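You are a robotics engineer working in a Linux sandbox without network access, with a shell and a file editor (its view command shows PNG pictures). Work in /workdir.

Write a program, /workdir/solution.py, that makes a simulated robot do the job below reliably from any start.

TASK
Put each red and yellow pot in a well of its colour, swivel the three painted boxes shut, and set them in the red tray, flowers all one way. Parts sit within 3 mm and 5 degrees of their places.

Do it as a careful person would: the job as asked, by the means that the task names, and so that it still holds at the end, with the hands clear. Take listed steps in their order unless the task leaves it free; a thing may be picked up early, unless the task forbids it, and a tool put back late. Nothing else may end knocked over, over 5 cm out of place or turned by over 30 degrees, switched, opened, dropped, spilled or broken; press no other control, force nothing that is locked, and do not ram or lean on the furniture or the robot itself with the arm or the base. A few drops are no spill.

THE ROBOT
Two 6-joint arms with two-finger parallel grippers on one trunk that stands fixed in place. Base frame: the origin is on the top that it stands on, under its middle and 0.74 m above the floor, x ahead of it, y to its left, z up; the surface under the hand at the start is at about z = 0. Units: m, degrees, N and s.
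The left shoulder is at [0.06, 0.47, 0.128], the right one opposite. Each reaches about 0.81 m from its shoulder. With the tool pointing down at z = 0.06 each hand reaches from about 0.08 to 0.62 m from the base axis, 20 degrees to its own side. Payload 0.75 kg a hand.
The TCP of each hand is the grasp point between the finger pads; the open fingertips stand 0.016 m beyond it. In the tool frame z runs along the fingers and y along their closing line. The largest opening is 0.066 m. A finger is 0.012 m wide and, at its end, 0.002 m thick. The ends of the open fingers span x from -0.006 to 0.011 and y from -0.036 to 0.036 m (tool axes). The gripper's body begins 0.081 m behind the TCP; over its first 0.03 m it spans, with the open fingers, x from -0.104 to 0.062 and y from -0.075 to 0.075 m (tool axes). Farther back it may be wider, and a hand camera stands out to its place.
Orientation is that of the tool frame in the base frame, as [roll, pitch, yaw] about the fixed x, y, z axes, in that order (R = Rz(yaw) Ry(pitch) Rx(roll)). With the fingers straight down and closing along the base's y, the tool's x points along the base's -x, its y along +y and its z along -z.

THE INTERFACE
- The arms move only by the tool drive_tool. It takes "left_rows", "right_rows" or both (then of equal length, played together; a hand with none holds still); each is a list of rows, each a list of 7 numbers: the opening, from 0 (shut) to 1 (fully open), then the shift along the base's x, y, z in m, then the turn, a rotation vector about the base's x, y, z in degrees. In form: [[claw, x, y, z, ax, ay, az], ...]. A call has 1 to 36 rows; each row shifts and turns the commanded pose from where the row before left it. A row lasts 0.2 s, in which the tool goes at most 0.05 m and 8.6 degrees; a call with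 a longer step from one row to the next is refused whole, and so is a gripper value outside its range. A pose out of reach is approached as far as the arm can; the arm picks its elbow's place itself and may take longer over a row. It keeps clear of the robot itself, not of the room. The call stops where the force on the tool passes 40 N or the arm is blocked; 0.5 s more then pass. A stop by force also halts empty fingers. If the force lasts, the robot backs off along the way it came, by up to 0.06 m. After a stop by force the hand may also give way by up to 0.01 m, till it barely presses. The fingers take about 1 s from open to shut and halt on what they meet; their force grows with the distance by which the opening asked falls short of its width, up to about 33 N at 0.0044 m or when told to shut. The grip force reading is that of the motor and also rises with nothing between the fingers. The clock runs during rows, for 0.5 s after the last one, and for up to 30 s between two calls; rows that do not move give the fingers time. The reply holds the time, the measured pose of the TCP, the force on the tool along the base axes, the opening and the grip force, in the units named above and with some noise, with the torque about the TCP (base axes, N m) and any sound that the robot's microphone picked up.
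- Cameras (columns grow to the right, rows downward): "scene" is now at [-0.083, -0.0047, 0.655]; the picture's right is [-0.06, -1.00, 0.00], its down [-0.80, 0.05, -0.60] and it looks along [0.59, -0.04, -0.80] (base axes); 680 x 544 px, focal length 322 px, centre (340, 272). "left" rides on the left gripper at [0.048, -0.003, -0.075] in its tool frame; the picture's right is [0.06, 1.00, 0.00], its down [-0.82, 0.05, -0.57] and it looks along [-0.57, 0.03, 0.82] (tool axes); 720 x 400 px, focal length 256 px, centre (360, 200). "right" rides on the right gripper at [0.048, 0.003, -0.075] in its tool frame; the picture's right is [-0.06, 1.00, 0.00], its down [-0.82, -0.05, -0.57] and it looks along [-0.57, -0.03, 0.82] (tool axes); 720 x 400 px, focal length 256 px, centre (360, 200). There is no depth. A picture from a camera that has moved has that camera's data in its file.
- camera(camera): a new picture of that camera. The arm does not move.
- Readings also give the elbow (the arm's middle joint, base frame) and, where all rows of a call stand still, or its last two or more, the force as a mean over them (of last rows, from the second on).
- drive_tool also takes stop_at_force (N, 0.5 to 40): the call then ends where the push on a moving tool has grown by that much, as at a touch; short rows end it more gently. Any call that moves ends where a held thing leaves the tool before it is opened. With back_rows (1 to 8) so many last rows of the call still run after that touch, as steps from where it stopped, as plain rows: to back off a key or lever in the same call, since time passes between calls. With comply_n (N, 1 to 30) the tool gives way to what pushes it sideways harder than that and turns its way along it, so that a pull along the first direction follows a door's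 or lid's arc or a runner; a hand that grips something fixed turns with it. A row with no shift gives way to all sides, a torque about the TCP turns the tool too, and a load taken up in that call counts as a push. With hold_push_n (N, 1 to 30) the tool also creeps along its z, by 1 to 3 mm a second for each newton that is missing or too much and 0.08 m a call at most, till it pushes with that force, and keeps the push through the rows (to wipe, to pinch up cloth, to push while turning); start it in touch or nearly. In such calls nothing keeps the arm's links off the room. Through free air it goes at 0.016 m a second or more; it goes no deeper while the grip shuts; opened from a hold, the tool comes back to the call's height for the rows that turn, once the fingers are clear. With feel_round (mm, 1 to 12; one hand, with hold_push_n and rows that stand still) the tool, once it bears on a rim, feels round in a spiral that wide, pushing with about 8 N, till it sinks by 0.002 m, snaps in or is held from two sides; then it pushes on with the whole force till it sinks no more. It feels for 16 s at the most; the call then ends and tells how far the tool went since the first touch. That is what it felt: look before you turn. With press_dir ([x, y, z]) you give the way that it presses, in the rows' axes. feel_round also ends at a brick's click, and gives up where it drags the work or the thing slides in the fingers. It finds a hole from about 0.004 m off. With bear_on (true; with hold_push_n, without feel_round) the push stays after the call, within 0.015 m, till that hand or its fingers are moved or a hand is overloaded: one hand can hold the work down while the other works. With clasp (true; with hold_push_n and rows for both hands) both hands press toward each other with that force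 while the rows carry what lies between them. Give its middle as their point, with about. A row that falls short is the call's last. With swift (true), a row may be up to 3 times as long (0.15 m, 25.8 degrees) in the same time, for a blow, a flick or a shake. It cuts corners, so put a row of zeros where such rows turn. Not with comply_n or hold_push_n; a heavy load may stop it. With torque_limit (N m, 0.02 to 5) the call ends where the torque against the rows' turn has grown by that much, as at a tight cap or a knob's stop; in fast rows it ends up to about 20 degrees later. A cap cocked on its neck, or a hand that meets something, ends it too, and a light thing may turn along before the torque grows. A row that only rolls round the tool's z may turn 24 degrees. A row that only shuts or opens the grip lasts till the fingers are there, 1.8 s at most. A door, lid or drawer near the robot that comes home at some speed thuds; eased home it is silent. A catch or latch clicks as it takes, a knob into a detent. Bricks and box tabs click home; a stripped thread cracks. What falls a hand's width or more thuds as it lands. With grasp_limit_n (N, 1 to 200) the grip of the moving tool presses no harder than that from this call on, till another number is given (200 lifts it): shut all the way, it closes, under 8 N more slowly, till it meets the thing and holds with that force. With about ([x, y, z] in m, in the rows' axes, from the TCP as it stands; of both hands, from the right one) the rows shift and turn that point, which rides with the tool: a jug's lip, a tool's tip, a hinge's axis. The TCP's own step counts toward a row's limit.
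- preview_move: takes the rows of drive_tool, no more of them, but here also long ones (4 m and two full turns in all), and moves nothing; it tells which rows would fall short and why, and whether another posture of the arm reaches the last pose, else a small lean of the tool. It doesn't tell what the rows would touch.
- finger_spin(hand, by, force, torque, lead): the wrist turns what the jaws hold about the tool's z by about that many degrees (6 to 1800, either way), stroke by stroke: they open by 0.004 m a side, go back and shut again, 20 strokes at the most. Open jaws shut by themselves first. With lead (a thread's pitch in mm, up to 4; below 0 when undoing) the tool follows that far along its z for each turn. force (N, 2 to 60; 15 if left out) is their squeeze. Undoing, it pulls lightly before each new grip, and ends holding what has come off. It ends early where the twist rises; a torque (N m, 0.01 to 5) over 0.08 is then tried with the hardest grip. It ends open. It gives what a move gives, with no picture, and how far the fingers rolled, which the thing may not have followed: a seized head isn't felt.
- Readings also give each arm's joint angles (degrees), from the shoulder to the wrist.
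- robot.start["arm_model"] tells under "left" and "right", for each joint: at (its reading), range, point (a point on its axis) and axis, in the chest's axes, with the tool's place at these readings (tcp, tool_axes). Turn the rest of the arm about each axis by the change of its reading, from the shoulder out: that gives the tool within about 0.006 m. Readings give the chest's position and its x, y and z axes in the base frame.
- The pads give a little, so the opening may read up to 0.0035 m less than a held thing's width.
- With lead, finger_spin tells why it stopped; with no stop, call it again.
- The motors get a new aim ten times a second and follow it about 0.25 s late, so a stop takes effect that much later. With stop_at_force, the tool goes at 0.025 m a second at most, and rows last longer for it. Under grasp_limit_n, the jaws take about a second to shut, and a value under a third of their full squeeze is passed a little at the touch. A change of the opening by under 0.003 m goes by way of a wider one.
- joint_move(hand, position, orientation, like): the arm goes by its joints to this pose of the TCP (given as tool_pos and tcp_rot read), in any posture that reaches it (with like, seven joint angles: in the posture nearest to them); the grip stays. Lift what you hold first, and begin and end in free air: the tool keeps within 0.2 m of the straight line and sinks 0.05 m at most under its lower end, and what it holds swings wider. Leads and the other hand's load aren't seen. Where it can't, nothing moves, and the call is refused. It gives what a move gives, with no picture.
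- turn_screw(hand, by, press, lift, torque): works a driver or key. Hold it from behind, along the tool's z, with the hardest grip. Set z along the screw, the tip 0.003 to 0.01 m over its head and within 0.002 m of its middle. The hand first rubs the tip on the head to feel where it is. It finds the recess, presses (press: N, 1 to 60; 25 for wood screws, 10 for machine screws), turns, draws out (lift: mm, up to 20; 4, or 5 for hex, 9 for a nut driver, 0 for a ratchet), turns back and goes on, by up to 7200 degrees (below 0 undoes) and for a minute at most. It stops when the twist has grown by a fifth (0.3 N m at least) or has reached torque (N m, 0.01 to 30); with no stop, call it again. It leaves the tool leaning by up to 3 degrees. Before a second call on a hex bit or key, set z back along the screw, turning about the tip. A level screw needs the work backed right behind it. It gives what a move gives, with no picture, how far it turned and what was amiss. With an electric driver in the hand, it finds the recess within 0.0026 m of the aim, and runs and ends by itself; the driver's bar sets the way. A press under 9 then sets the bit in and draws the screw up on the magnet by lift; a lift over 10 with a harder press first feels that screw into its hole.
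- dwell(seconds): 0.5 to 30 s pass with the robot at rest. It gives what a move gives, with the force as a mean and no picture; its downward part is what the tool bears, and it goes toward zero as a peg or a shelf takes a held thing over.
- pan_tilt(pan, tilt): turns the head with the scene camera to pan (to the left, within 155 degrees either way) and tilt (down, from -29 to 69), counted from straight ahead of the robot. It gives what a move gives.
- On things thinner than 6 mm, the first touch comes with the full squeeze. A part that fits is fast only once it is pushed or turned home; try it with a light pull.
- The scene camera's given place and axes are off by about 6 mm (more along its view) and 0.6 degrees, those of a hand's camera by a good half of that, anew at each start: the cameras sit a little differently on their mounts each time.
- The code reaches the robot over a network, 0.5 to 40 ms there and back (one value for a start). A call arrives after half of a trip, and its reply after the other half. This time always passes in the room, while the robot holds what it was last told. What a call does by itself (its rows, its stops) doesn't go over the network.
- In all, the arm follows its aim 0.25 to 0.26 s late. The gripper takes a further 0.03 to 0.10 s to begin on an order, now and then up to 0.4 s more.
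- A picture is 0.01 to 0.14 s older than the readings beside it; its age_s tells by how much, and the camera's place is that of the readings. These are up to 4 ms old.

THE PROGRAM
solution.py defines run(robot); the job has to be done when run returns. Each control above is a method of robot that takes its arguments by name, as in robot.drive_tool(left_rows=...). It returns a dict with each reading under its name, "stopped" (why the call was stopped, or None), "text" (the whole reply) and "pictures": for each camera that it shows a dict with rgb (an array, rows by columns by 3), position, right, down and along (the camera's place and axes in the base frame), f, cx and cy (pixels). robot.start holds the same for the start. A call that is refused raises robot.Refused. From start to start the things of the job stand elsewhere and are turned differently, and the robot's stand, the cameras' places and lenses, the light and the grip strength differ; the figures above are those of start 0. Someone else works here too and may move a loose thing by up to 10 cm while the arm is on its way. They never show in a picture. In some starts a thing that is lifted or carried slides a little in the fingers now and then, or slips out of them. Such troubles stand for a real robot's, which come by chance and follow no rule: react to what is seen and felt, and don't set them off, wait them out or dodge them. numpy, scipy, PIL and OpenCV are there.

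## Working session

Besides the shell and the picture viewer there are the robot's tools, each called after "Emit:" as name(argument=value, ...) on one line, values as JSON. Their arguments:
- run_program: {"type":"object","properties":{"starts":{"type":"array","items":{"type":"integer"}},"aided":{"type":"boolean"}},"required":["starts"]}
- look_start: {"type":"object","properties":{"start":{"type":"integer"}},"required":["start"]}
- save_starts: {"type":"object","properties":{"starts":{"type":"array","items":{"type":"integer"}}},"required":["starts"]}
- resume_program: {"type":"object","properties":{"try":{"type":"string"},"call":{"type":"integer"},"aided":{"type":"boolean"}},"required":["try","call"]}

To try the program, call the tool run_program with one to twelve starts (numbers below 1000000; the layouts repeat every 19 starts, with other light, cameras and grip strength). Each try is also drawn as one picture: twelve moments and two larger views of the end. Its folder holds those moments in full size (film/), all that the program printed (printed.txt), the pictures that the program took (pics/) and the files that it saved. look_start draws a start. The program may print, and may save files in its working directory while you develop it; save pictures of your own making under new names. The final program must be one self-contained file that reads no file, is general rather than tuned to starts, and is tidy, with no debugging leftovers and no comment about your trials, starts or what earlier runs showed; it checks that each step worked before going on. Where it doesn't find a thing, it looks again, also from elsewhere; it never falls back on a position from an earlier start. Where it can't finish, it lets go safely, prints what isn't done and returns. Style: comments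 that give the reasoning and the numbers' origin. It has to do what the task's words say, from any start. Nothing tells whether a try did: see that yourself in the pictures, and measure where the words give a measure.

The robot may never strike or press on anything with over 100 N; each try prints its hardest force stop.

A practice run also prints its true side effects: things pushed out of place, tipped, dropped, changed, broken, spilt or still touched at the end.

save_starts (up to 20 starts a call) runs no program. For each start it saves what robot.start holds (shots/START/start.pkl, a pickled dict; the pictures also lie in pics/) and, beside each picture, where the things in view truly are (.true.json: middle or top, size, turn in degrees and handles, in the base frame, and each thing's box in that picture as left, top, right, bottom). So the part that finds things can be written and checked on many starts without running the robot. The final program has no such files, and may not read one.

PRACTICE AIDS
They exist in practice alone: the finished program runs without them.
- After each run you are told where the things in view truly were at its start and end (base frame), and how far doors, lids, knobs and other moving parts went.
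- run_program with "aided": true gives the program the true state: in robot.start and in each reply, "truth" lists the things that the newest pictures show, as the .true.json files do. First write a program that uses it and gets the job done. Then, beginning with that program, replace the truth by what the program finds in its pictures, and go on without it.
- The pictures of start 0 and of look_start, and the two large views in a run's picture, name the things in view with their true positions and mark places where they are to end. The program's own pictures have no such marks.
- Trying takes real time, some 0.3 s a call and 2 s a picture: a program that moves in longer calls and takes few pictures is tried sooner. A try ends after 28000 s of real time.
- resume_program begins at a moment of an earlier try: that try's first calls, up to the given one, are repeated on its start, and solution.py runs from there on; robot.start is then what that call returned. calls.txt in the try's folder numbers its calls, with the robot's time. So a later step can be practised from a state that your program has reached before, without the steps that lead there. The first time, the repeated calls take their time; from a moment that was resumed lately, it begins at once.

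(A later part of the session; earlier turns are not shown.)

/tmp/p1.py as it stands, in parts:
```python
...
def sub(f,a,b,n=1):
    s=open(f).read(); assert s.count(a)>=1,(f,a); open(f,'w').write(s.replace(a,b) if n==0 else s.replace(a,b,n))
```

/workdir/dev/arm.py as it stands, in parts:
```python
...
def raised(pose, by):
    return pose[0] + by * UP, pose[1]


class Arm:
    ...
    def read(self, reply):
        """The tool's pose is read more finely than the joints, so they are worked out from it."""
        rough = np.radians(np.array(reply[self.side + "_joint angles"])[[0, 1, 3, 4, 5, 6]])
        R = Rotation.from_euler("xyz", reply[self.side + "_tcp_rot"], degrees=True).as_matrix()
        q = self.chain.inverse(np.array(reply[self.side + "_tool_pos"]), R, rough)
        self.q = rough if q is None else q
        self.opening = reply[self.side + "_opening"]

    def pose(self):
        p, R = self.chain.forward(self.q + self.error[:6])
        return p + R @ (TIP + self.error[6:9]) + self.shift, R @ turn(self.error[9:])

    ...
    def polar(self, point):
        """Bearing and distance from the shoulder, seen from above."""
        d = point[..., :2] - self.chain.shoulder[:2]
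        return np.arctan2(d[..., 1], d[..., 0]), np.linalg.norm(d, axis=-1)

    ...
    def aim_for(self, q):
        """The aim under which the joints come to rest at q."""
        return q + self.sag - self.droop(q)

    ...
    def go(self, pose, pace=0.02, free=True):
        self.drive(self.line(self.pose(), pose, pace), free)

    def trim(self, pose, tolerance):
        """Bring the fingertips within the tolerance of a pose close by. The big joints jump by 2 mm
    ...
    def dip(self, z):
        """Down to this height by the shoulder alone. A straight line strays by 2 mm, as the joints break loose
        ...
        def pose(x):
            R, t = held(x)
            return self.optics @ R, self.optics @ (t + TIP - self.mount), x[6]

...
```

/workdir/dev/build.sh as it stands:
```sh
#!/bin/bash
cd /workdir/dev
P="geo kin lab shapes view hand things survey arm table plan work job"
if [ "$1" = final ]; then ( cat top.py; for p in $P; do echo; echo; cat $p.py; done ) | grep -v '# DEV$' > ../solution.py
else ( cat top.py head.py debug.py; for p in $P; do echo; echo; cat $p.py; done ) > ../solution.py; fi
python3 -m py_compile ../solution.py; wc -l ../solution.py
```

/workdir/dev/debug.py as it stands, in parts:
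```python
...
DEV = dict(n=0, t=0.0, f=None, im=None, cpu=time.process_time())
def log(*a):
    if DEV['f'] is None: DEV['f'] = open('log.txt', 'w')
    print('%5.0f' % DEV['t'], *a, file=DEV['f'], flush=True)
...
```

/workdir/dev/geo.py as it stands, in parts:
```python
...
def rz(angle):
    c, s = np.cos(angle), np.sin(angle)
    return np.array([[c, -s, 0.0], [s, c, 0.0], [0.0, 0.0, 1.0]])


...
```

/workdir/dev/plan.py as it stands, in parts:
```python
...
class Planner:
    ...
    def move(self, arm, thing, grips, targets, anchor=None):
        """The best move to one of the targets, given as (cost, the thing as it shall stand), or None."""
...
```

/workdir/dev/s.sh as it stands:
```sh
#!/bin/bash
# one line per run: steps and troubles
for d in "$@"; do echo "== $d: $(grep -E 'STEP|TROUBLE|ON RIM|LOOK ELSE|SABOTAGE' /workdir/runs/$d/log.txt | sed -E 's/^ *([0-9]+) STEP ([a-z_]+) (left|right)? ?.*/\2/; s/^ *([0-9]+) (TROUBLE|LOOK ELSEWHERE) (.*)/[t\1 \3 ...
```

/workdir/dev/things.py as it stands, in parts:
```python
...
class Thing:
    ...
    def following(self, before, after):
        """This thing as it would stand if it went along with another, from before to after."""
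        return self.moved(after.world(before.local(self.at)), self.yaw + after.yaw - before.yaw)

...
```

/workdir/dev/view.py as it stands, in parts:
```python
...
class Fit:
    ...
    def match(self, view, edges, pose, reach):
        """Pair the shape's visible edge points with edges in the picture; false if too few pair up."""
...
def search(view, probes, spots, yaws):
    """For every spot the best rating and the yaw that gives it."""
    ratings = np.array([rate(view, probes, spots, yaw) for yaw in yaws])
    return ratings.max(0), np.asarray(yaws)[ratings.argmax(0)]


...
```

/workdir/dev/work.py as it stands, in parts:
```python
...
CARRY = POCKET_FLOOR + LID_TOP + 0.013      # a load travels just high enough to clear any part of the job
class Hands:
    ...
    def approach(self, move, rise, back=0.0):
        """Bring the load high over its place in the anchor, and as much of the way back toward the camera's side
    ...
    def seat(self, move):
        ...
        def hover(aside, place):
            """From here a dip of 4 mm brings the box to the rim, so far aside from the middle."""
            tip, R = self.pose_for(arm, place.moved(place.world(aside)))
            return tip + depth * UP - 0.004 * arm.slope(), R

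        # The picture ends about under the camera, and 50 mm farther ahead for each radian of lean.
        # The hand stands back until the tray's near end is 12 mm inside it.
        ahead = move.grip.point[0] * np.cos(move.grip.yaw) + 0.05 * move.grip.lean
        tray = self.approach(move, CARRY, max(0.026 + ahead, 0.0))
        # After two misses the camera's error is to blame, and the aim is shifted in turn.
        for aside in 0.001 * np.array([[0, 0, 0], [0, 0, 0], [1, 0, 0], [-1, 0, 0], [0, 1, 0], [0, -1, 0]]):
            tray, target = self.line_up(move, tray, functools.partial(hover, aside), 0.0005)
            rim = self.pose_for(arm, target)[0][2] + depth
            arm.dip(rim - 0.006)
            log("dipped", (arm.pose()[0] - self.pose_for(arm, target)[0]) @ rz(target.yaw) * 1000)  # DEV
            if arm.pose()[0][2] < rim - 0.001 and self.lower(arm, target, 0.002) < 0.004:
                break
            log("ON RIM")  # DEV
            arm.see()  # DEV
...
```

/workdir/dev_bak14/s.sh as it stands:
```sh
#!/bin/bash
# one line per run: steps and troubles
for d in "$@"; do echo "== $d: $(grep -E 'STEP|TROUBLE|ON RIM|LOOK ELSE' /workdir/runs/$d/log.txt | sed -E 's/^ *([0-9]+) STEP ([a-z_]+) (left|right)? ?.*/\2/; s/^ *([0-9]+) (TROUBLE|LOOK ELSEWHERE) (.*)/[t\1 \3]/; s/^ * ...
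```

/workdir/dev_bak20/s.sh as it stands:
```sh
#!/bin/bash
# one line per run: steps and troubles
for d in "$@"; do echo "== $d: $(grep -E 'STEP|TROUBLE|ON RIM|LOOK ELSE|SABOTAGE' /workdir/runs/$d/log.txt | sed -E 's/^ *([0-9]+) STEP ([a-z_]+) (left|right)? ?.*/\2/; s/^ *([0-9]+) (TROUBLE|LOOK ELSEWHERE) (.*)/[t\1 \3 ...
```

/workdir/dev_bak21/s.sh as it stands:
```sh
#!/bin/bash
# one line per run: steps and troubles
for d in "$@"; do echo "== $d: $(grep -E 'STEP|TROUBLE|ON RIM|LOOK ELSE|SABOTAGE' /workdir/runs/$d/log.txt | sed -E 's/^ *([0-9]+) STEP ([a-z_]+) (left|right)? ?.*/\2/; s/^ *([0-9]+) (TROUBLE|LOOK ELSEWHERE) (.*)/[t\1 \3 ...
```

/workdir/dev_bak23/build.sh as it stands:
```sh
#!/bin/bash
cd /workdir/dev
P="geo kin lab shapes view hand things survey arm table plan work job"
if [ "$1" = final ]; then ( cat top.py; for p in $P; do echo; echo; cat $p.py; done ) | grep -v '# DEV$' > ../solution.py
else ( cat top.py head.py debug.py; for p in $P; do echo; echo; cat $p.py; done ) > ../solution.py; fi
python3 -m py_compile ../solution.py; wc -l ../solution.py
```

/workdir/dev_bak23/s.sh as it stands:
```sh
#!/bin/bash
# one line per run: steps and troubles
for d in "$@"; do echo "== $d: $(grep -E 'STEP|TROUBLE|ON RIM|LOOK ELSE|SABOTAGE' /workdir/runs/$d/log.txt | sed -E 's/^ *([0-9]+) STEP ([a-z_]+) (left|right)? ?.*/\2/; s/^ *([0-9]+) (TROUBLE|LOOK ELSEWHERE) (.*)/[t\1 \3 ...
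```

```bash
cd /workdir/runs; python3 - <<'E'
import glob,re,numpy as np
np.set_printoptions(precision=2,suppress=True,linewidth=200)
R=[]
for f in sorted(glob.glob('/workdir/runs/02[134]_start*/log.txt')):
    if '1038' in f: continue
    T=open(f).read().split('STEP ')
    for t in T:
        if not t.startswith('seat'): continue
        m0=re.match(r'seat (\w+) box \((\S+),(\S+)\)->\((\S+),(\S+)\) merit (\S+) grip x(\S+) z(\S+) yaw (\S+) lean (\S+) open',t)
        side=1 if m0[1]=='left' else -1
        tx,ty=float(m0[4]),float(m0[5]); bearing=np.arctan2(ty-470*side,tx-60); rad=np.hypot(ty-470*side,tx-60)
        L=t.split('SURVEY')[0].split('\n')
        hy=None;n=0
        for i,l in enumerate(L):
            m=re.search(r'travel \w+ \[.*\] yaw (\S+)',l)
            if m and not any('dipped' in k for k in L[:i]): hy=np.radians(float(m[1]))
            m=re.search(r'dipped \[(.*)\]',l)
            if m:
                d=np.array(m[1].split(),float)
                j=np.array(re.search(r'dip \[(.*)\]',L[i-1])[1].split(),float)
                rim='ON RIM' in L[i+1] or (i+3<len(L) and 'ON RIM' in L[i+3])
                s=np.cos(np.radians(float(m0[9])))   # box frame -> hand frame
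                dh=d[:2]*s
                a=hy-bearing
                radial=np.array([[np.cos(a),-np.sin(a)],[np.sin(a),np.cos(a)]])@dh
                R.append(np.r_[rim,side,n,dh,d[2],radial,j,np.degrees((a+np.pi)%(2*np.pi)-np.pi),rad]); n+=1
R=np.array(R)
print('cols rim side n hx hy z radial tang j0..j5 twist rad')
for rim in (0,1):
    for side in (1,-1):
        S=R[(R[:,0]==rim)&(R[:,1]==side)]
        print(rim,side,len(S),'mean',S[:,3:].mean(0)); print('      sd',S[:,3:].std(0))
print(R[R[:,0]==1])
E
```

```text
cols rim side n hx hy z radial tang j0..j5 twist rad
0 1 78 mean [ -0.31   0.15   6.62  -0.76   0.    -0.     1.16   0.03   0.01  -0.13  -0.01  -1.3  470.66]
      sd [ 0.94  0.83  1.45  0.95  0.45  0.04  0.28  0.15  0.15  0.24  0.1  68.96 53.12]
0 -1 29 mean [ -0.11  -0.27   6.62  -0.63  -0.07   0.     0.97   0.07   0.    -0.2   -0.   -20.2  535.83]
      sd [ 0.8   0.86  1.88  0.95  0.39  0.02  0.34  0.17  0.14  0.29  0.08 62.45 52.11]
1 1 27 mean [  0.06  -0.32  11.56   1.16  -0.22  -0.     0.55  -0.03   0.04  -0.28   0.01   2.95 488.59]
      sd [ 0.89  1.09  1.06  0.61  0.57  0.02  0.21  0.13  0.12  0.18  0.09 82.41 49.51]
1 -1 14 mean [  0.36   0.39  11.82   0.96   0.17   0.01   0.45  -0.06   0.    -0.25  -0.01 -10.54 538.52]
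      sd [ 1.19  0.98  1.54  1.19  0.57  0.03  0.25  0.14  0.08  0.2   0.08 53.89 44.02]
[[   1.      1.      0.      0.8    -1.3    11.9     1.51    0.19   -0.      0.4    -0.1     0.1    -0.3    -0.1    65.43  519.14]
 [   1.      1.      1.      0.3    -1.3    11.5     1.31   -0.27   -0.      0.6    -0.      0.2    -0.5    -0.1    65.43  519.14]
 [   1.      1.      2.     -1.9    -0.6    11.2    -0.24   -1.98    0.      0.3     0.1     0.3    -0.1     0.     65.43  519.14]
 [   1.     -1.      0.     -0.3     1.1    11.7     1.14    0.04   -0.      0.3    -0.1     0.1    -0.2    -0.1  -103.    508.66]
 [   1.      1.      0.      0.9    -0.6    12.7     0.95   -0.52    0.      0.3    -0.1    -0.     -0.1     0.1     4.67  540.63]
 [   1.      1.      0.     -0.6     1.4    11.5     1.44   -0.49    0.      0.6    -0.1     0.     -0.2     0.   -131.78  442.43]
 [   1.      1.      0.     -0.6     1.4    11.      1.45   -0.48    0.      0.9    -0.1     0.1    -0.4    -0.1  -131.54  390.54]
 [   1.     -1.      0.      0.8    -1.5    11.5     1.7    -0.13   -0.      0.9    -0.3     0.1    -0.1     0.     57.56  443.04]
 [   1.     -1.      0.     -0.9    -1.1    12.      1.4    -0.25    0.      0.6    -0.1    -0.     -0.5    -0.    119.14  496.91]
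 [   1.     -1.      0.     -0.2     0.4    11.2     0.16    0.42    0.      0.3    -0.     -0.     -0.1     0.    -48.16  552.06]
 [   1.      1.      0.      0.5    -0.5    11.9     0.68    0.19   -0.      0.2     0.2     0.1    -0.1    -0.     60.74  533.74]
 [   1.      1.      1.      0.2    -1.2    11.9     1.14   -0.41   -0.      0.5     0.2     0.1    -0.5    -0.     60.74  533.74]
 [   1.      1.      2.     -1.7    -0.3    11.4    -0.57   -1.63   -0.      0.3     0.2     0.2    -0.1    -0.     60.74  533.74]
 [   1.      1.      3.      1.7    -1.1    11.6     1.79    0.95   -0.1     0.6    -0.      0.     -0.4    -0.1    60.74  533.74]
 [   1.      1.      4.      0.7    -1.9    11.4     2.     -0.32    0.      0.7     0.     -0.     -0.4    -0.     60.74  533.74]
 [   1.     -1.      0.      0.7     0.9    12.4     1.14   -0.05   -0.      0.4     0.1     0.     -0.3     0.1   -54.5   492.85]
 [   1.     -1.      1.      0.9     1.1    12.6     1.42   -0.09    0.      0.5    -0.1    -0.1    -0.3    -0.2   -54.5   492.85]
 [   1.      1.      0.     -1.4     1.4    10.9     1.92    0.48   -0.      0.9     0.      0.     -0.6     0.   -121.    413.82]
 [   1.     -1.      0.      0.5     1.1    11.4     0.84    0.87    0.      0.3     0.1     0.1    -0.2     0.    -19.78  537.46]
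 [   1.     -1.      1.      1.4     0.9    11.8     1.62    0.37    0.      0.4    -0.1     0.1    -0.3     0.    -19.78  537.46]
 [   1.      1.      0.      0.8     1.5    12.7     1.69    0.16    0.      0.5    -0.3    -0.1    -0.2     0.    -56.36  494.16]
 [   1.      1.      0.      0.9    -0.2    12.9     0.92    0.01   -0.      0.      0.2     0.2    -0.5    -0.1    13.33  546.47]
 [   1.      1.      0.      0.6    -0.1     7.5     0.61   -0.05    0.      0.6     0.2    -0.     -0.6     0.1     4.93  534.43]
 [   1.     -1.      0.     -2.     -0.9    12.3    -1.67   -1.42    0.      0.      0.3    -0.1    -0.4     0.     16.2   584.98]
 [   1.     -1.      1.     -0.8     0.6     8.3    -0.94    0.35    0.      0.7    -0.1     0.      0.3     0.1    16.2   584.98]
 [   1.     -1.      2.      0.6     0.6    16.1     0.41    0.74    0.      0.1     0.     -0.1    -0.3     0.     16.2   584.98]
 [   1.     -1.      3.      3.1    -0.7    11.4     3.17    0.19   -0.      0.7    -0.2    -0.     -0.4    -0.1    16.2   584.98]
 [   1.      1.      0.     -1.1     0.4    11.6     1.04    0.53    0.      0.7    -0.1    -0.1    -0.2     0.   -132.85  449.48]
 [   1.     -1.      0.     -0.2     1.1    11.3     0.68    0.89    0.1     0.3    -0.1    -0.1    -0.2     0.1   -47.47  552.6 ]
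 [   1.      1.      0.      0.3    -1.5    12.2     1.42   -0.58    0.      0.6     0.      0.2    -0.2     0.     56.49  481.81]
 [   1.      1.      1.      0.3    -0.9    12.2     0.92   -0.25    0.      0.7     0.     -0.1    -0.1    -0.     56.49  481.81]
 [   1.      1.      0.      1.3    -2.1    11.2     2.46    0.26    0.      0.7    -0.1    -0.2    -0.5     0.3    64.23  459.73]
 [   1.      1.      1.      0.4    -1.1    11.7     1.16   -0.12    0.      0.6    -0.1    -0.1     0.      0.     64.23  459.73]
 [   1.      1.      0.     -0.6     1.1    11.5     1.25   -0.03   -0.      0.6    -0.     -0.     -0.4    -0.   -119.94  400.04]
 [   1.      1.      0.      0.1    -1.2    13.1     1.15   -0.37    0.      0.5    -0.1     0.1     0.      0.1    67.43  521.28]
 [   1.      1.      1.      0.1    -0.8    12.2     0.78   -0.21    0.      0.4     0.      0.     -0.3     0.1    67.43  521.28]
 [   1.      1.      0.     -0.1     0.8    11.5     0.77   -0.25    0.      0.5    -0.2     0.1    -0.1     0.1  -115.08  413.92]
 [   1.     -1.      0.      1.4     1.9    11.5     2.31    0.48    0.      0.8    -0.2     0.     -0.5     0.    -41.91  585.44]
 [   1.      1.      0.     -0.7    -1.2    11.9     1.38   -0.14   -0.      0.6    -0.2    -0.1    -0.1    -0.1   114.53  430.27]
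 [   1.      1.      0.      1.     -0.2     9.5     1.02   -0.09   -0.      0.9    -0.2     0.1    -0.3     0.1     6.37  544.03]
 [   1.      1.      0.     -0.6     1.4    11.5     1.44   -0.49    0.      0.6    -0.1     0.     -0.3    -0.   -132.02  440.07]]
```

```bash
cd /workdir; cp -r dev dev_bak24; cd dev; cat /tmp/p1.py; python3 - <<'E'
exec(open('/tmp/p1.py').read())
sub('work.py','''        tray = self.approach(move, CARRY, max(0.026 + ahead, 0.0))
''','''        tray = self.approach(move, CARRY, max(0.026 + ahead, 0.0))
        dev_dips(arm, raised(hover(np.zeros(3), move.target.following(move.anchor, tray)), 0.045))  # DEV
''')
open('debug.py','a').write('''
def dev_dips(arm, pose):
    for k in range(6):
        arm.go(raised(pose, 0.03), 0.012); arm.go(pose, 0.012); arm.trim(pose, 0.0005)
        p0, q0, slope = arm.pose()[0], arm.q, arm.slope(); out = rz(arm.polar(p0)[0])
        stale = np.degrees(arm.aim - arm.aim_for(arm.q)) * 10
        if k % 3 == 2:
            arm.read(arm.robot.dwell(seconds=1.0)); log('EXP dwell', (arm.pose()[0] - p0) @ out * 1000, np.degrees(arm.q - q0) * 10)
            p0, q0 = arm.pose()[0], arm.q
        if k % 3 == 1: arm.aim = arm.aim_for(arm.q)
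        for dz in (0.004, 0.010):
            arm.dip(p0[2] - dz); p = arm.pose()[0]
            log('EXP', k % 3, arm.side, dz, 'off', (p - p0 - slope * (p0[2] - p[2])) @ out * 1000, 'dz %.1f' % ((p0[2] - p[2]) * 1000), 'dq', np.degrees(arm.q - q0) * 10, 'stale', stale, 'start', (p0 - pose[0]) @ out * 1000)
''')
E
./build.sh
```

```text
import re
def sub(f,a,b,n=1):
    s=open(f).read(); assert s.count(a)>=1,(f,a); open(f,'w').write(s.replace(a,b) if n==0 else s.replace(a,b,n))
2362 ../solution.py
```

Emit:
run_program(starts=[1013,1034,1038,1029])

```text
start 1013: the program ran to its end; ended at 705 s after 412 calls; force stops 0; side effects: none; picture: runs/025_start1013/film.png
truly, at the start (base frame, m): red gift tray middle [0.327, 0.006, 0.008], turned -89.0 degrees; painted pine box middle [0.131, 0.297, 0.013], turned 92.0 degrees; yellow pot middle [0.431, -0.055, 0.009], turned -70.0 degrees; red pot middle [0.141, -0.129, 0.009], turned 153.0 degrees; painted pine box middle [0.296, 0.204, 0.013], turned -122.0 degrees; yellow pot middle [0.536, -0.241, 0.009], turned -6.0 degrees; red pot middle [0.089, -0.199, 0.009], turned -83.0 degrees; painted pine box middle [0.147, -0.02, 0.013], turned -123.0 degrees; yellow pot middle [0.394, -0.155, 0.009], turned -148.0 degrees; red pot middle [0.283, -0.158, 0.009], turned 9.0 degrees; painted swivel lid middle [0.198, 0.052, 0.03], turned to 130.0 degrees (shut 0.0, open 135.0); painted swivel lid middle [0.344, 0.278, 0.03], turned to 130.0 degrees (shut 0.0, open 135.0); gift set leaflet middle [0.585, 0.02, 0.133], turned -90.0 degrees; painted swivel lid middle [0.131, 0.208, 0.03], turned to 130.0 degrees (shut 0.0, open 135.0); brass top nut middle [0.248, -0.43, 0.023], turned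 -90.0 degrees; short lamp arm middle [0.338, -0.515, 0.012], turned -88.0 degrees
truly, at the end (base frame, m): red gift tray middle [0.327, 0.007, 0.008], turned -89.0 degrees; painted pine box middle [0.326, 0.008, 0.017], turned -178.0 degrees; painted pine box middle [0.325, 0.075, 0.017], turned -178.0 degrees; painted pine box middle [0.329, -0.061, 0.017], turned -179.0 degrees; green bead middle [0.243, -0.505, 0.028], turned -90.0 degrees; brass top nut middle [0.248, -0.43, 0.023], turned -90.0 degrees; red bead middle [0.243, -0.585, 0.02], turned -90.0 degrees; short lamp arm middle [0.338, -0.515, 0.012], turned -88.0 degrees; long lamp arm middle [0.413, -0.525, 0.012], turned -88.0 degrees; marble lamp base middle [0.288, -0.75, 0.084], turned -90.0 degrees
truly, parts that move: painted swivel lid turns from 0 (shut) to 135 (open) degrees: 130 at the start, 130 to 130 on the way, 130 at the end; painted swivel lid turns from 0 (shut) to 135 (open) degrees: 130 at the start, 130 to 130 on the way, 130 at the end; painted swivel lid turns from 0 (shut) to 135 (open) degrees: 130 at the start, 130 to 130 on the way, 130 at the end; painted swivel lid turns from 0 (shut) to 135 (open) degrees: 130 at the start, -0 to 130 on the way, -0 at the end; painted swivel lid turns from 0 (shut) to 135 (open) degrees: 130 at the start, 130 to 130 on the way, 130 at the end; painted swivel lid turns from 0 (shut) to 135 (open) degrees: 130.2 at the start, 130.2 to 130.2 on the way, 130.2 at the end; painted swivel lid turns from 0 (shut) to 135 (open) degrees: 130.2 at the start, 130.2 to 130.2 on the way, 130.2 at the end; painted swivel lid turns from 0 (shut) to 135 (open) degrees: 3.2 at the start, 3.2 to 3.2 on the way, 3.2 at the end
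Done.

start 1034: the program ran to its end; ended at 694 s after 411 calls; force stops 0; side effects: none; picture: runs/025_start1034/film.png
truly, at the start (base frame, m): red gift tray middle [0.384, 0.144, 0.008], turned -72.0 degrees; painted pine box middle [0.207, 0.298, 0.013], turned -175.0 degrees; yellow pot middle [0.09, -0.082, 0.009], turned -177.0 degrees; red pot middle [0.252, 0.121, 0.009], turned -95.0 degrees; painted pine box middle [0.344, 0.434, 0.013], turned -29.0 degrees; yellow pot middle [0.15, 0.09, 0.009], turned 16.0 degrees; red pot middle [0.189, -0.079, 0.009], turned 153.0 degrees; painted pine box middle [0.288, -0.094, 0.013], turned -24.0 degrees; yellow pot middle [0.364, -0.236, 0.009], turned -65.0 degrees; red pot middle [0.226, -0.277, 0.009], turned -176.0 degrees; painted swivel lid middle [0.295, 0.304, 0.03], turned to 130.0 degrees (shut 0.0, open 135.0); painted swivel lid middle [0.209, -0.055, 0.03], turned to 130.0 degrees (shut 0.0, open 135.0); gift set leaflet middle [0.635, 0.12, 0.133], turned -90.0 degrees; painted swivel lid middle [0.268, 0.479, 0.03], turned to 130.0 degrees (shut 0.0, open 135.0); brass top nut middle [0.298, -0.33, 0.023], turned -90.0 degrees; green bead middle [0.293, -0.405, 0.028], turned -90.0 degrees
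truly, at the end (base frame, m): red gift tray middle [0.383, 0.145, 0.008], turned -72.0 degrees; painted pine box middle [0.363, 0.209, 0.017], turned 19.0 degrees; painted pine box middle [0.383, 0.145, 0.017], turned 19.0 degrees; painted pine box middle [0.406, 0.08, 0.017], turned 19.0 degrees; green bead middle [0.293, -0.405, 0.028], turned -90.0 degrees; red bead middle [0.293, -0.485, 0.02], turned -90.0 degrees; brass top nut middle [0.298, -0.33, 0.023], turned -90.0 degrees; short lamp arm middle [0.388, -0.415, 0.012], turned -88.0 degrees; marble lamp base middle [0.338, -0.65, 0.084], turned -90.0 degrees; long lamp arm middle [0.463, -0.425, 0.012], turned -88.0 degrees; painted swivel lid middle [0.363, 0.209, 0.034], turned to 0.0 degrees (shut 0.0, open 135.0); painted swivel lid middle [0.383, 0.145, 0.034], turned to 0.0 degrees (shut 0.0, open 135.0); lamp tree leaflet middle [0.635, -0.65, 0.133], turned -90.0 degrees
truly, parts that move: painted swivel lid turns from 0 (shut) to 135 (open) degrees: 130 at the start, 130 to 130 on the way, 130 at the end; painted swivel lid turns from 0 (shut) to 135 (open) degrees: 130 at the start, 130 to 130 on the way, 130 at the end; painted swivel lid turns from 0 (shut) to 135 (open) degrees: 130 at the start, 130 to 130 on the way, 130 at the end; painted swivel lid turns from 0 (shut) to 135 (open) degrees: 130 at the start, 130 to 130 on the way, 130 at the end; painted swivel lid turns from 0 (shut) to 135 (open) degrees: 130 at the start, 130 to 130 on the way, 130 at the end; painted swivel lid turns from 0 (shut) to 135 (open) degrees: 130 at the start, 130 to 130 on the way, 130 at the end; painted swivel lid turns from 0 (shut) to 135 (open) degrees: 130 at the start, 129.9 to 130 on the way,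 129.9 at the end; painted swivel lid turns from 0 (shut) to 135 (open) degrees: 129.9 at the start, 129.9 to 129.9 on the way, 129.9 at the end
Done.

start 1038: the program ran to its end; ended at 900 s after 433 calls; force stops 0; side effects: none; picture: runs/025_start1038/film.png
truly, at the start (base frame, m): red gift tray middle [0.329, 0.022, 0.008], turned -85.0 degrees; painted pine box middle [0.153, 0.19, 0.013], turned 11.0 degrees; yellow pot middle [0.454, -0.135, 0.009], turned 40.0 degrees; red pot middle [0.159, 0.1, 0.009], turned 129.0 degrees; painted pine box middle [0.378, 0.265, 0.013], turned 139.0 degrees; yellow pot middle [0.451, -0.043, 0.009], turned 152.0 degrees; red pot middle [0.189, -0.125, 0.009], turned -168.0 degrees; painted pine box middle [0.618, -0.229, 0.013], turned 139.0 degrees; yellow pot middle [0.446, -0.292, 0.009], turned 18.0 degrees; red pot middle [0.169, -0.338, 0.009], turned -34.0 degrees; painted swivel lid middle [0.443, 0.206, 0.03], turned to 130.0 degrees (shut 0.0, open 135.0); brass top nut middle [0.298, -0.38, 0.023], turned -90.0 degrees; gift set leaflet middle [0.615, 0.143, 0.133], turned -95.0 degrees; painted swivel lid middle [0.066, 0.176, 0.03], turned to 130.0 degrees (shut 0.0, open 135.0); green bead middle [0.293, -0.455, 0.028], turned -90.0 degrees; short lamp arm middle [0.388, -0.465, 0.012], turned -88.0 degrees
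truly, at the end (base frame, m): red gift tray middle [0.329, 0.023, 0.008], turned -85.0 degrees; painted pine box middle [0.323, 0.091, 0.017], turned -174.0 degrees; painted pine box middle [0.329, 0.022, 0.017], turned -174.0 degrees; painted pine box middle [0.336, -0.044, 0.017], turned -175.0 degrees; green bead middle [0.293, -0.455, 0.028], turned -90.0 degrees; red bead middle [0.293, -0.535, 0.02], turned -90.0 degrees; brass top nut middle [0.298, -0.38, 0.023], turned -90.0 degrees; short lamp arm middle [0.388, -0.465, 0.012], turned -88.0 degrees; long lamp arm middle [0.463, -0.475, 0.012], turned -88.0 degrees; marble lamp base middle [0.338, -0.7, 0.084], turned -90.0 degrees; painted swivel lid middle [0.323, 0.091, 0.034], turned to 0.0 degrees (shut 0.0, open 135.0)
truly, parts that move: painted swivel lid turns from 0 (shut) to 135 (open) degrees: 130 at the start, 130 to 130 on the way, 130 at the end; painted swivel lid turns from 0 (shut) to 135 (open) degrees: 130 at the start, 130 to 130 on the way, 130 at the end; painted swivel lid turns from 0 (shut) to 135 (open) degrees: 130 at the start, -0 to 130.4 on the way, 0 at the end; painted swivel lid turns from 0 (shut) to 135 (open) degrees: 130 at the start, 130 to 130 on the way, 130 at the end; painted swivel lid turns from 0 (shut) to 135 (open) degrees: 130 at the start, 130 to 130 on the way, 130 at the end; painted swivel lid turns from 0 (shut) to 135 (open) degrees: 130.4 at the start, 130.4 to 130.4 on the way, 130.4 at the end; painted swivel lid turns from 0 (shut) to 135 (open) degrees: -0 at the start, -0 to -0 on the way, 0 at the end; painted swivel lid turns from 0 (shut) to 135 (open) degrees: -0 at the start, -0 to -0 on the way, -0 at the end
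Setback: the yellow pot did not enter its well
Done.

start 1029: the program ran to its end; ended at 684 s after 385 calls; force stops 0; side effects: none; picture: runs/025_start1029/film.png
truly, at the start (base frame, m): red gift tray middle [0.322, 0.072, 0.008], turned -79.0 degrees; painted pine box middle [0.142, 0.178, 0.013], turned 20.0 degrees; yellow pot middle [0.491, 0.111, 0.009], turned -1.0 degrees; red pot middle [0.381, -0.271, 0.009], turned -11.0 degrees; painted pine box middle [0.338, 0.307, 0.013], turned 89.0 degrees; yellow pot middle [0.469, 0.039, 0.009], turned -31.0 degrees; red pot middle [0.472, -0.056, 0.009], turned -58.0 degrees; painted pine box middle [0.124, -0.148, 0.013], turned 55.0 degrees; yellow pot middle [0.142, 0.05, 0.009], turned -96.0 degrees; red pot middle [0.217, -0.153, 0.009], turned -128.0 degrees; painted swivel lid middle [0.334, 0.218, 0.03], turned to 130.0 degrees (shut 0.0, open 135.0); gift set leaflet middle [0.633, 0.063, 0.133], turned -91.0 degrees; painted swivel lid middle [0.058, 0.15, 0.03], turned to 130.0 degrees (shut 0.0, open 135.0); painted swivel lid middle [0.072, -0.219, 0.03], turned to 130.0 degrees (shut 0.0, open 135.0); brass top nut middle [0.298, -0.38, 0.023], turned -90.0 degrees; green bead middle [0.293, -0.455, 0.028], turned -90.0 degrees
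truly, at the end (base frame, m): red gift tray middle [0.322, 0.072, 0.008], turned -79.0 degrees; painted pine box middle [0.322, 0.072, 0.017], turned 11.0 degrees; painted pine box middle [0.309, 0.138, 0.017], turned 11.0 degrees; painted pine box middle [0.336, 0.006, 0.017], turned 11.0 degrees; green bead middle [0.293, -0.455, 0.028], turned -90.0 degrees; red bead middle [0.293, -0.535, 0.02], turned -90.0 degrees; brass top nut middle [0.298, -0.38, 0.023], turned -90.0 degrees; short lamp arm middle [0.388, -0.465, 0.012], turned -88.0 degrees; long lamp arm middle [0.463, -0.475, 0.012], turned -88.0 degrees; marble lamp base middle [0.338, -0.7, 0.084], turned -90.0 degrees; painted swivel lid middle [0.309, 0.138, 0.034], turned to 0.0 degrees (shut 0.0, open 135.0)
truly, parts that move: painted swivel lid turns from 0 (shut) to 135 (open) degrees: 130 at the start, 130 to 130 on the way, 130 at the end; painted swivel lid turns from 0 (shut) to 135 (open) degrees: 130 at the start, 129.6 to 130 on the way, 129.6 at the end; painted swivel lid turns from 0 (shut) to 135 (open) degrees: 130 at the start, 130 to 130 on the way, 130 at the end; painted swivel lid turns from 0 (shut) to 135 (open) degrees: 130 at the start, 0 to 130 on the way, 0 at the end; painted swivel lid turns from 0 (shut) to 135 (open) degrees: 130 at the start, 130 to 130 on the way, 130 at the end; painted swivel lid turns from 0 (shut) to 135 (open) degrees: 130 at the start, 130 to 130 on the way, 130 at the end; painted swivel lid turns from 0 (shut) to 135 (open) degrees: -0 at the start, -0 to -0 on the way, -0 at the end; painted swivel lid turns from 0 (shut) to 135 (open) degrees: -0 at the start, -0 to -0 on the way, 0 at the end
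Done.
```

```bash
cd /workdir/runs; ../dev/s.sh 025* | cut -c1-500; python3 - <<'E'
import glob,re,numpy as np
np.set_printoptions(precision=2,suppress=True,linewidth=200)
R=[];D=[]
for f in sorted(glob.glob('/workdir/runs/025_start*/log.txt')):
    for l in open(f):
        m=re.search(r'EXP (\d) (\w+) (\S+) off \[(.*?)\] dz (\S+) dq \[(.*?)\] stale \[(.*?)\] start \[(.*?)\]',l)
        if m: R.append(np.r_[int(m[1]),m[2]=='left',float(m[3]),np.array(m[4].split(),float),float(m[5]),np.array(m[6].split(),float),np.array(m[7].split(),float),np.array(m[8].split(),float)])
        m=re.search(r'EXP dwell \[(.*?)\] \[(.*?)\]',l)
        if m: D.append(np.r_[np.array(m[1].split(),float),np.array(m[2].split(),float)])
R=np.array(R);D=np.array(D)
print('dwell',D.mean(0),D.std(0))
for k in range(3):
    for dz in (0.004,0.01):
        S=R[(R[:,0]==k)&(R[:,2]==dz)]
        print(k,dz,len(S),'off',S[:,3:5].mean(0),S[:,3:5].std(0),'dz %.1f %.1f'%(S[:,6].mean(),S[:,6].std()),'dq',S[:,7:13].mean(0),S[:,7:13].std(0))
S=R[R[:,2]==0.004]
print('stale',S[:,13:19].mean(0),S[:,13:19].std(0),'start',S[:,19:].mean(0),S[:,19:].std(0))
for j in range(6): print(j,np.corrcoef(S[S[:,0]!=1,7+j],S[S[:,0]!=1,13+j])[0,1])
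E
```

```text
== 025_start1013: calibrate calibrate fill fill fill fill fill carry_aside fill shut shut carry_aside shut seat look_over seat look_over seat look_over 
== 025_start1029: calibrate calibrate hunt hunt hunt fill hunt fill fill fill fill fill shut shut shut seat look_over seat look_over seat look_over 
== 025_start1034: calibrate calibrate hunt carry_aside fill fill fill fill fill fill shut shut shut seat look_over seat look_over carry_aside seat look_over 
== 025_start1038: calibrate calibrate fill fill fill fill fill [t278 the yellow pot did not enter its well ] look_into fill fill shut shut carry_aside shut seat look_over seat look_over seat look_over 
dwell [ 0.07  0.04  0.06 -0.08 -0.09  0.05  0.02 -0.26 -0.11] [0.28 0.15 0.12 0.12 0.31 0.5  0.39 0.93 0.19]
0 0.004 24 off [0.35 0.07] [0.87 0.53] dz 3.0 1.6 dq [-0.08  3.53  0.18 -0.02 -1.14 -0.12] [0.19 2.12 1.05 1.34 2.74 0.51]
0 0.01 24 off [ 0.16 -0.06] [1.05 0.55] dz 8.5 2.4 dq [ 0.03 10.23  0.33 -0.12 -1.   -0.  ] [0.26 3.78 1.22 1.43 3.24 0.75]
1 0.004 24 off [ 0.44 -0.01] [0.85 0.39] dz 2.9 1.6 dq [ 0.05  3.22  0.49 -0.23 -1.77  0.09] [0.22 2.3  1.41 1.1  2.13 0.46]
1 0.01 24 off [ 0.12 -0.03] [0.84 0.42] dz 8.5 2.1 dq [ 0.04  9.9   0.77 -0.17 -1.35 -0.03] [0.38 3.56 1.83 1.18 2.04 0.65]
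2 0.004 24 off [-0.19 -0.2 ] [0.6  0.38] dz 2.2 1.5 dq [0.02 2.68 0.12 0.18 0.35 0.14] [0.31 1.94 1.18 1.23 2.39 0.57]
2 0.01 24 off [-0.29 -0.13] [0.43 0.44] dz 8.1 1.8 dq [-0.08  9.48  0.62  0.15 -0.15 -0.14] [0.31 2.9  1.39 1.15 1.73 0.64]
stale [ 0.    0.25 -0.05 -0.08  0.05 -0.02] [0.16 0.71 1.12 0.69 1.4  0.51] start [0.09 0.01 0.7 ] [0.53 0.38 1.06]
0 0.37594336944896856
1 0.29582168785274315
2 0.35741927007949786
3 0.7195709074036968
4 0.6475679963937612
5 0.14533533881586702
```

```bash
cd /workdir/runs; python3 - <<'E'
import glob,re,numpy as np
np.set_printoptions(precision=2,suppress=True,linewidth=200)
R=[]
for f in sorted(glob.glob('/workdir/runs/025_start*/log.txt')):
    n=0
    for l in open(f):
        m=re.search(r'EXP (\d) (\w+) (\S+) off \[(.*?)\] dz (\S+) dq \[(.*?)\] stale \[(.*?)\] start \[(.*?)\]',l)
        if m:
            R.append(np.r_[(n//2)%6,m[2]=='left',float(m[3]),np.array(m[4].split(),float),float(m[5]),np.array(m[6].split(),float),np.array(m[7].split(),float),np.array(m[8].split(),float)]); n+=1
R=np.array(R)
for k in range(6):
    S=R[(R[:,0]==k)&(R[:,2]==0.004)]
    print(k,'radial',S[:,3],'\n   j4',S[:,11],'\n   stale4',S[:,17], '\n  start', S[:,19])
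E
grep -n "EXP\|drive\|dip" 025_start1034/log.txt | awk '/EXP/{f=1} f' | head -60 | sed -E 's/ +/ /g' | cut -c1-220
```

```text
0 radial [ 1.7  0.3  1.6  1.1 -0.3 -1.  -0.6  0.5 -0.1 -0.5  0.5  2.5] 
   j4 [-7.5 -1.2 -4.3 -2.4 -0.7  4.6  1.8 -1.3 -2.3  2.2 -1.8 -6.7] 
   stale4 [-1.1  0.3 -1.7 -0.4 -0.2  1.1  1.8  1.   0.1  4.4  1.8 -2.8] 
  start [-0.3  0.6 -0.1 -0.5  0.3  0.2  0.8  0.6  0.5 -0.6 -0.   0.2]
1 radial [ 1.3  0.7  0.6  0.1  0.5  0.5 -0.3 -1.5 -1.7 -0.2  0.7  1.9] 
   j4 [-3.8 -2.1 -1.7 -1.7 -2.3 -2.3 -0.2  2.8 -1.   0.1 -3.3 -3.8] 
   stale4 [-1.2 -0.4  0.  -0.  -0.4 -0.3  0.5  0.9  0.3 -1.5 -0.  -0.5] 
  start [-0.6 -0.2 -1.3  0.1 -0.  -0.2  0.3  0.3  0.4 -0.8  0.1 -0.2]
2 radial [-0.9 -0.3 -0.3 -0.8  0.9  0.4  0.3 -0.5 -1.2 -0.9 -0.3 -1. ] 
   j4 [ 3.6  2.1  2.2  2.5 -3.7 -4.2 -3.2  1.   3.2  4.5  1.8  1.2] 
   stale4 [ 0.4  1.9  1.8  1.5 -0.5 -1.2 -4.7 -0.7  1.4  2.2  0.6  0.8] 
  start [ 0.4  0.8  0.9  0.3  0.3 -0.8  0.9  0.1  0.3  0.2  0.1  0.6]
3 radial [-0.8  0.1  0.9  0.5  1.5 -0.5  0.2 -0.4  1.1  0.1 -0.2  0.2] 
   j4 [ 1.3 -0.7 -2.6 -0.5 -2.6  1.4 -0.3  2.3 -4.5 -0.9  0.2 -0.9] 
   stale4 [ 0.4  0.8 -0.9 -0.1 -0.   1.8  0.8 -0.  -1.4  1.6 -0.7  0.3] 
  start [ 0.1  0.2  0.2 -0.2  0.3  0.2  0.5  0.  -0.7  1.7  0.2  0.6]
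4 radial [ 0.7  0.2  0.3  1.1  1.1 -0.2  1.2  1.1  0.2  1.9 -0.2  0.5] 
   j4 [ 0.1 -1.7 -1.7 -2.8 -1.9 -0.5 -5.4 -1.5 -0.1 -7.8  1.7 -1.6] 
   stale4 [ 2.3  0.3 -0.1 -2.4 -0.2 -0.8 -1.1 -0.8  1.4 -3.5  0.3 -0.2] 
  start [-0.2  0.2  0.3 -1.9 -0.1  0.6  0.4 -0.1 -0.4 -0.1 -0.1 -0.3]
5 radial [ 1.  -0.4 -0.7 -0.6  0.1  0.8  0.3  0.3 -0.5 -0.1  0.1 -0.3] 
   j4 [-3.2  0.7  2.1  2.5 -1.1 -1.1 -0.6 -2.4  0.5 -1.5  0.6  1. ] 
   stale4 [-0.7 -0.1  0.4  1.  -1.  -2.3  1.4  0.4  0.9 -1.2 -0.3  2. ] 
  start [-0.2  0.2  0.4  0.7  0.2 -0.8  0.5  0.5  0.2 -0.7  0.2  0. ]
339: 379 EXP 0 left 0.004 off [-0.6 0.1 0. ] dz 4.0 dq [ 0. 5.2 -0.3 -0.2 1.8 -0.1] stale [-0. 0.2 -0.5 -0.6 1.8 -0.2] start [ 0.8 -0.4 0.8]
340: 381 dip [ 0. 0.8 -0.1 -0. 0.4 0.1] 0.8
341: 381 EXP 0 left 0.01 off [-1.6 -0.1 0. ] dz 10.2 dq [ 0.3 13.6 -1. -0.6 5.3 1. ] stale [-0. 0.2 -0.5 -0.6 1.8 -0.2] start [ 0.8 -0.4 0.8]
342: 382 drive 5 [ 0.7 0.5 -3.5] [ 0.1 -0.4 -0.1 0. 0.2 0.1] sag [ 0.2 0.8 -0.1 0. -0.9 0.2]
343: 384 drive 3 [0.6 0.6 0.8] [ 0. 0.1 0. 0.1 -0.1 0. ] sag [ 0.2 0.6 -0.1 0. -0.8 0.2]
344: 385 drive 1 [ 0.2 -0.1 0.1] [ 0. 0. 0. -0. 0.1 0. ] sag [ 0.2 0.7 -0.1 0.1 -0.9 0.2]
345: 387 dip [ 0. 0.3 0.1 -0.1 -0. 0. ] 0.5
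346: 387 EXP 1 left 0.004 off [-0.3 -0.1 0. ] dz 2.4 dq [ 0.4 2.6 0.7 -0.6 -0.2 0.5] stale [ 0.2 0. 0. -0.3 0.5 0.1] start [0.3 0.1 0.9]
347: 389 dip [ 0. 0.9 -0.1 -0.1 0. -0. ] 1.0
348: 389 EXP 1 left 0.01 off [0.3 0.1 0. ] dz 8.7 dq [ 0.5 11.4 -0.7 -1.3 -0. 0.4] stale [ 0.2 0. 0. -0.3 0.5 0.1] start [0.3 0.1 0.9]
349: 390 drive 5 [ 0.9 -0.5 -1.5] [ 0. -0.4 0.3 -0. -0.1 0. ] sag [ 0.2 0.7 -0.1 0.1 -0.8 0.2]
350: 392 drive 4 [-0.1 0.3 1.1] [ 0. -0.2 0.5 -0. -0.7 -0. ] sag [ 0.2 0.5 0. 0.1 -0.9 0.2]
351: 394 EXP dwell [1.2 0.3 0. ] [-0.1 -0.4 0.5 -0.3 -3.8 -0.1]
352: 395 dip [ 0. 0.1 0.2 0. -0.3 0. ] 0.5
353: 395 EXP 2 left 0.004 off [ 0.3 -0.2 0. ] dz 2.0 dq [ 0.3 1.3 2. 0. -3.2 0.1] stale [ 0.2 -1.1 3.2 -0.3 -4.7 -0.1] start [0.9 0.4 1.1]
354: 397 dip [-0. 0.9 0.1 0.1 0.2 -0.1] 1.0
355: 397 EXP 2 left 0.01 off [-1. -0.2 0. ] dz 9.5 dq [-0. 10. 3.2 0.6 -1.5 -0.7] stale [ 0.2 -1.1 3.2 -0.3 -4.7 -0.1] start [0.9 0.4 1.1]
356: 399 drive 5 [ 0.3 -0.9 -1. ] [-0.2 -0.3 0.3 0.2 -0.1 -0.5] sag [ 0.2 0.5 0.2 0.1 -1.1 0.2]
357: 401 drive 4 [0.2 1.4 1.4] [ 0.2 0.3 -0.2 -0.1 0. 0.3] sag [ 0.2 0.4 0.3 0.1 -1.2 0.1]
358: 402 drive 1 [ 0.6 -0. -0.1] [ 0. -0. 0. 0.1 0.1 -0.1] sag [ 0.3 0.5 0.2 0.1 -1.2 0.2]
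359: 403 drive 1 [ 0.5 -0. 0. ] [-0. 0. -0. 0.1 0.1 -0.1] sag [ 0.3 0.5 0.2 0.1 -1.1 0.1]
360: 405 dip [ 0. 0.3 -0. 0.3 -0. 0. ] 0.5
361: 405 EXP 0 left 0.004 off [ 0.2 -1.2 0. ] dz 2.4 dq [ 0.1 3.2 -0.2 3.2 -0.3 0.1] stale [-0.1 0.1 -0.1 0.7 0.8 -0.6] start [0.5 0.3 1.3]
362: 406 dip [-0. 0.7 0.1 0. -0.1 -0.1] 0.9
363: 406 EXP 0 left 0.01 off [ 0.3 -1.2 0. ] dz 7.9 dq [-0. 9.7 0.5 3.5 -1.6 -0.4] stale [-0.1 0.1 -0.1 0.7 0.8 -0.6] start [0.5 0.3 1.3]
364: 408 drive 4 [ 0.9 -1.8 -2.1] [-0. -0.5 0.4 -0.2 0.1 0.1] sag [ 0.3 0.5 0.2 0.2 -1.1 0.1]
365: 410 drive 4 [-1.5 1.9 3.1] [-0. 0.6 -0.4 0.1 -0.2 -0.3] sag [ 0.3 0.3 0.4 0.1 -1.1 0.1]
366: 411 drive 1 [-1.1 -0. 1.7] [-0.1 0.3 -0.2 -0.1 -0. 0. ] sag [ 0.3 0.5 0.2 0.1 -1.2 0.1]
367: 412 drive 1 [ 1.1 -0.7 0.6] [0. 0. 0.1 0. 0.2 0.2] sag [ 0.2 0.6 0.2 0.1 -1.2 0.1]
368: 413 drive 1 [ 0.5 -0.1 0.7] [ 0. -0. 0.2 0.1 -0.2 0.1] sag [ 0.2 0.7 0.2 0.1 -1.1 0.1]
369: 415 dip [ 0. 0.2 0.2 0.2 -0.5 0.1] 0.5
370: 415 EXP 1 left 0.004 off [ 1.2 -0.9 0. ] dz 2.7 dq [ 0.3 2.3 1.8 2. -5.4 0.5] stale [ 0.2 -0.2 1.3 0.5 -1.1 0.8] start [0.4 0.3 0.7]
371: 417 dip [ 0.1 1.1 -0.1 -0.1 0.6 0. ] 0.9
372: 417 EXP 1 left 0.01 off [-0.7 -1. 0. ] dz 11.0 dq [ 0.8 13.7 0.4 0.9 1.1 1. ] stale [ 0.2 -0.2 1.3 0.5 -1.1 0.8] start [0.4 0.3 0.7]
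373: 419 drive 5 [ 1.1 -2.2 -2.6] [-0. -0.8 0.7 -0. -0.2 -0.3] sag [ 0.3 0.6 0.2 0.1 -1.1 0.2]
374: 420 drive 3 [ 0.3 -1. 0.7] [-0. -0.1 0.3 -0.1 -0.2 -0.1] sag [ 0.2 0.4 0.5 0.1 -1.2 0.1]
375: 422 drive 1 [-0.5 0.8 -1.4] [ 0. 0.1 -0.4 0. 0.3 -0. ] sag [ 0.2 0.3 0.6 0.1 -1.3 0. ]
376: 423 drive 1 [-0.2 0.5 0.1] [ 0. -0. 0.1 0.1 -0.3 -0.1] sag [ 0.2 0.4 0.5 0.1 -1.2 0. ]
377: 424 drive 1 [-0.6 -0.4 -0.1] [-0. 0. -0.1 -0.1 0. -0. ] sag [ 0.2 0.3 0.5 0.1 -1.3 0. ]
378: 425 drive 1 [ 0.7 -0.3 0.2] [-0. 0.1 -0. 0.1 0.2 -0.1] sag [ 0.2 0.3 0.5 0. -1.2 0. ]
379: 426 EXP dwell [-0.1 -0.1 -0. ] [ 0.1 -0.1 0.2 0. -0.1 0.1]
380: 428 dip [-0. 0.3 -0. 0.1 -0.1 -0.1] 0.5
381: 428 EXP 2 left 0.004 off [ 0.3 -0.3 0. ] dz 2.0 dq [-0.2 2.6 -0.1 1.4 -0.6 -0.7] stale [-0.1 0.3 -0.2 0.8 1.4 -0.7] start [ 0.5 0.2 -0.5]
382: 430 dip [ 0. 0.6 0.3 -0.1 -0.1 0. ] 1.0
383: 430 EXP 2 left 0.01 off [-0.6 -0.3 0. ] dz 8.1 dq [ 0. 8.7 2.5 0.7 -1.7 -0.6] stale [-0.1 0.3 -0.2 0.8 1.4 -0.7] start [ 0.5 0.2 -0.5]
384: 432 drive 4 [-0.2 0.3 1.4] [ 0.1 0.4 -0.4 -0.3 0.3 0.4] sag [ 0.2 0.4 0.5 0.1 -1.2 -0. ]
387: 433 drive 1 [-0.5 -0.1 0.3] [-0. 0.1 -0. -0.1 -0. 0.1] sag [ 0.3 0.5 0.3 -0. -1.1 0.1]
388: 434 drive 1 [-0.8 2.1 0.5] [ 0.2 0.3 -0.4 -0.2 -0. 0.3] sag [ 0.3 0.5 0.3 -0. -1.1 0.1]
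389: 435 drive 1 [ 0.8 -0.8 -0.2] [-0. 0. -0.1 0.1 0.4 -0.2] sag [ 0.3 0.6 0.2 -0.1 -1.1 0.2]
390: 436 drive 1 [ 0.6 0.7 -0.1] [ 0. -0. 0. 0.2 -0. -0.1] sag [ 0.3 0.6 0.2 -0.1 -0.9 0.2]
391: 438 dip [ 0. 0.9 0.2 0.1 -0.3 0. ] 1.3
392: 438 dipped [-0.1 0.9 7.9]
393: 439 drive 3 [0.2 0.1 2.6] [-0. 0.5 -0.3 0.1 0.2 -0.3] sag [ 0.3 0.6 0.2 -0. -1. 0.1]
395: 442 drive 4 [ 0.8 -1.1 -2.3] [-0. -0.4 0.2 -0. 0.2 -0.2] sag [ 0.3 0.6 0.2 -0. -1. 0.1]
397: 446 drive 16 [1.2 0.8 1.7] [ 0.1 -0.2 0.5 0.1 -0.2 0.1] sag [ 0.3 0.6 0.2 -0. -1. 0.1]
401: 452 drive 14 [-3.8 -2.7 -0.8] [-0.5 0.2 -0.4 -0.1 0.3 -0.1] sag [ 0.5 0.5 0.5 0.1 -1.1 0.2]
407: 456 drive 14 [ 1.7 1.6 -2.1] [ 0.5 -0.4 -0.1 -0.1 0.3 0.1] sag [ 0. 0.6 0.2 -0. -0.9 0.1]
411: 460 drive 10 [-0.5 0.1 1.4] [-0. 0.2 0.2 -0.1 -0.4 0.2] sag [ 0.4 0.2 0.1 -0.1 -0.6 0.2]
414: 462 drive 3 [-1.6 1.2 -0.8] [-0.2 0.2 -0.3 0.1 0. -0.3] sag [ 0.4 0.4 0.3 -0.2 -1. 0.4]
416: 463 drive 1 [-0.5 0.5 0. ] [-0. -0. 0. 0. -0.2 -0. ] sag [ 0.4 0.5 0.2 -0.2 -1. 0.3]
```

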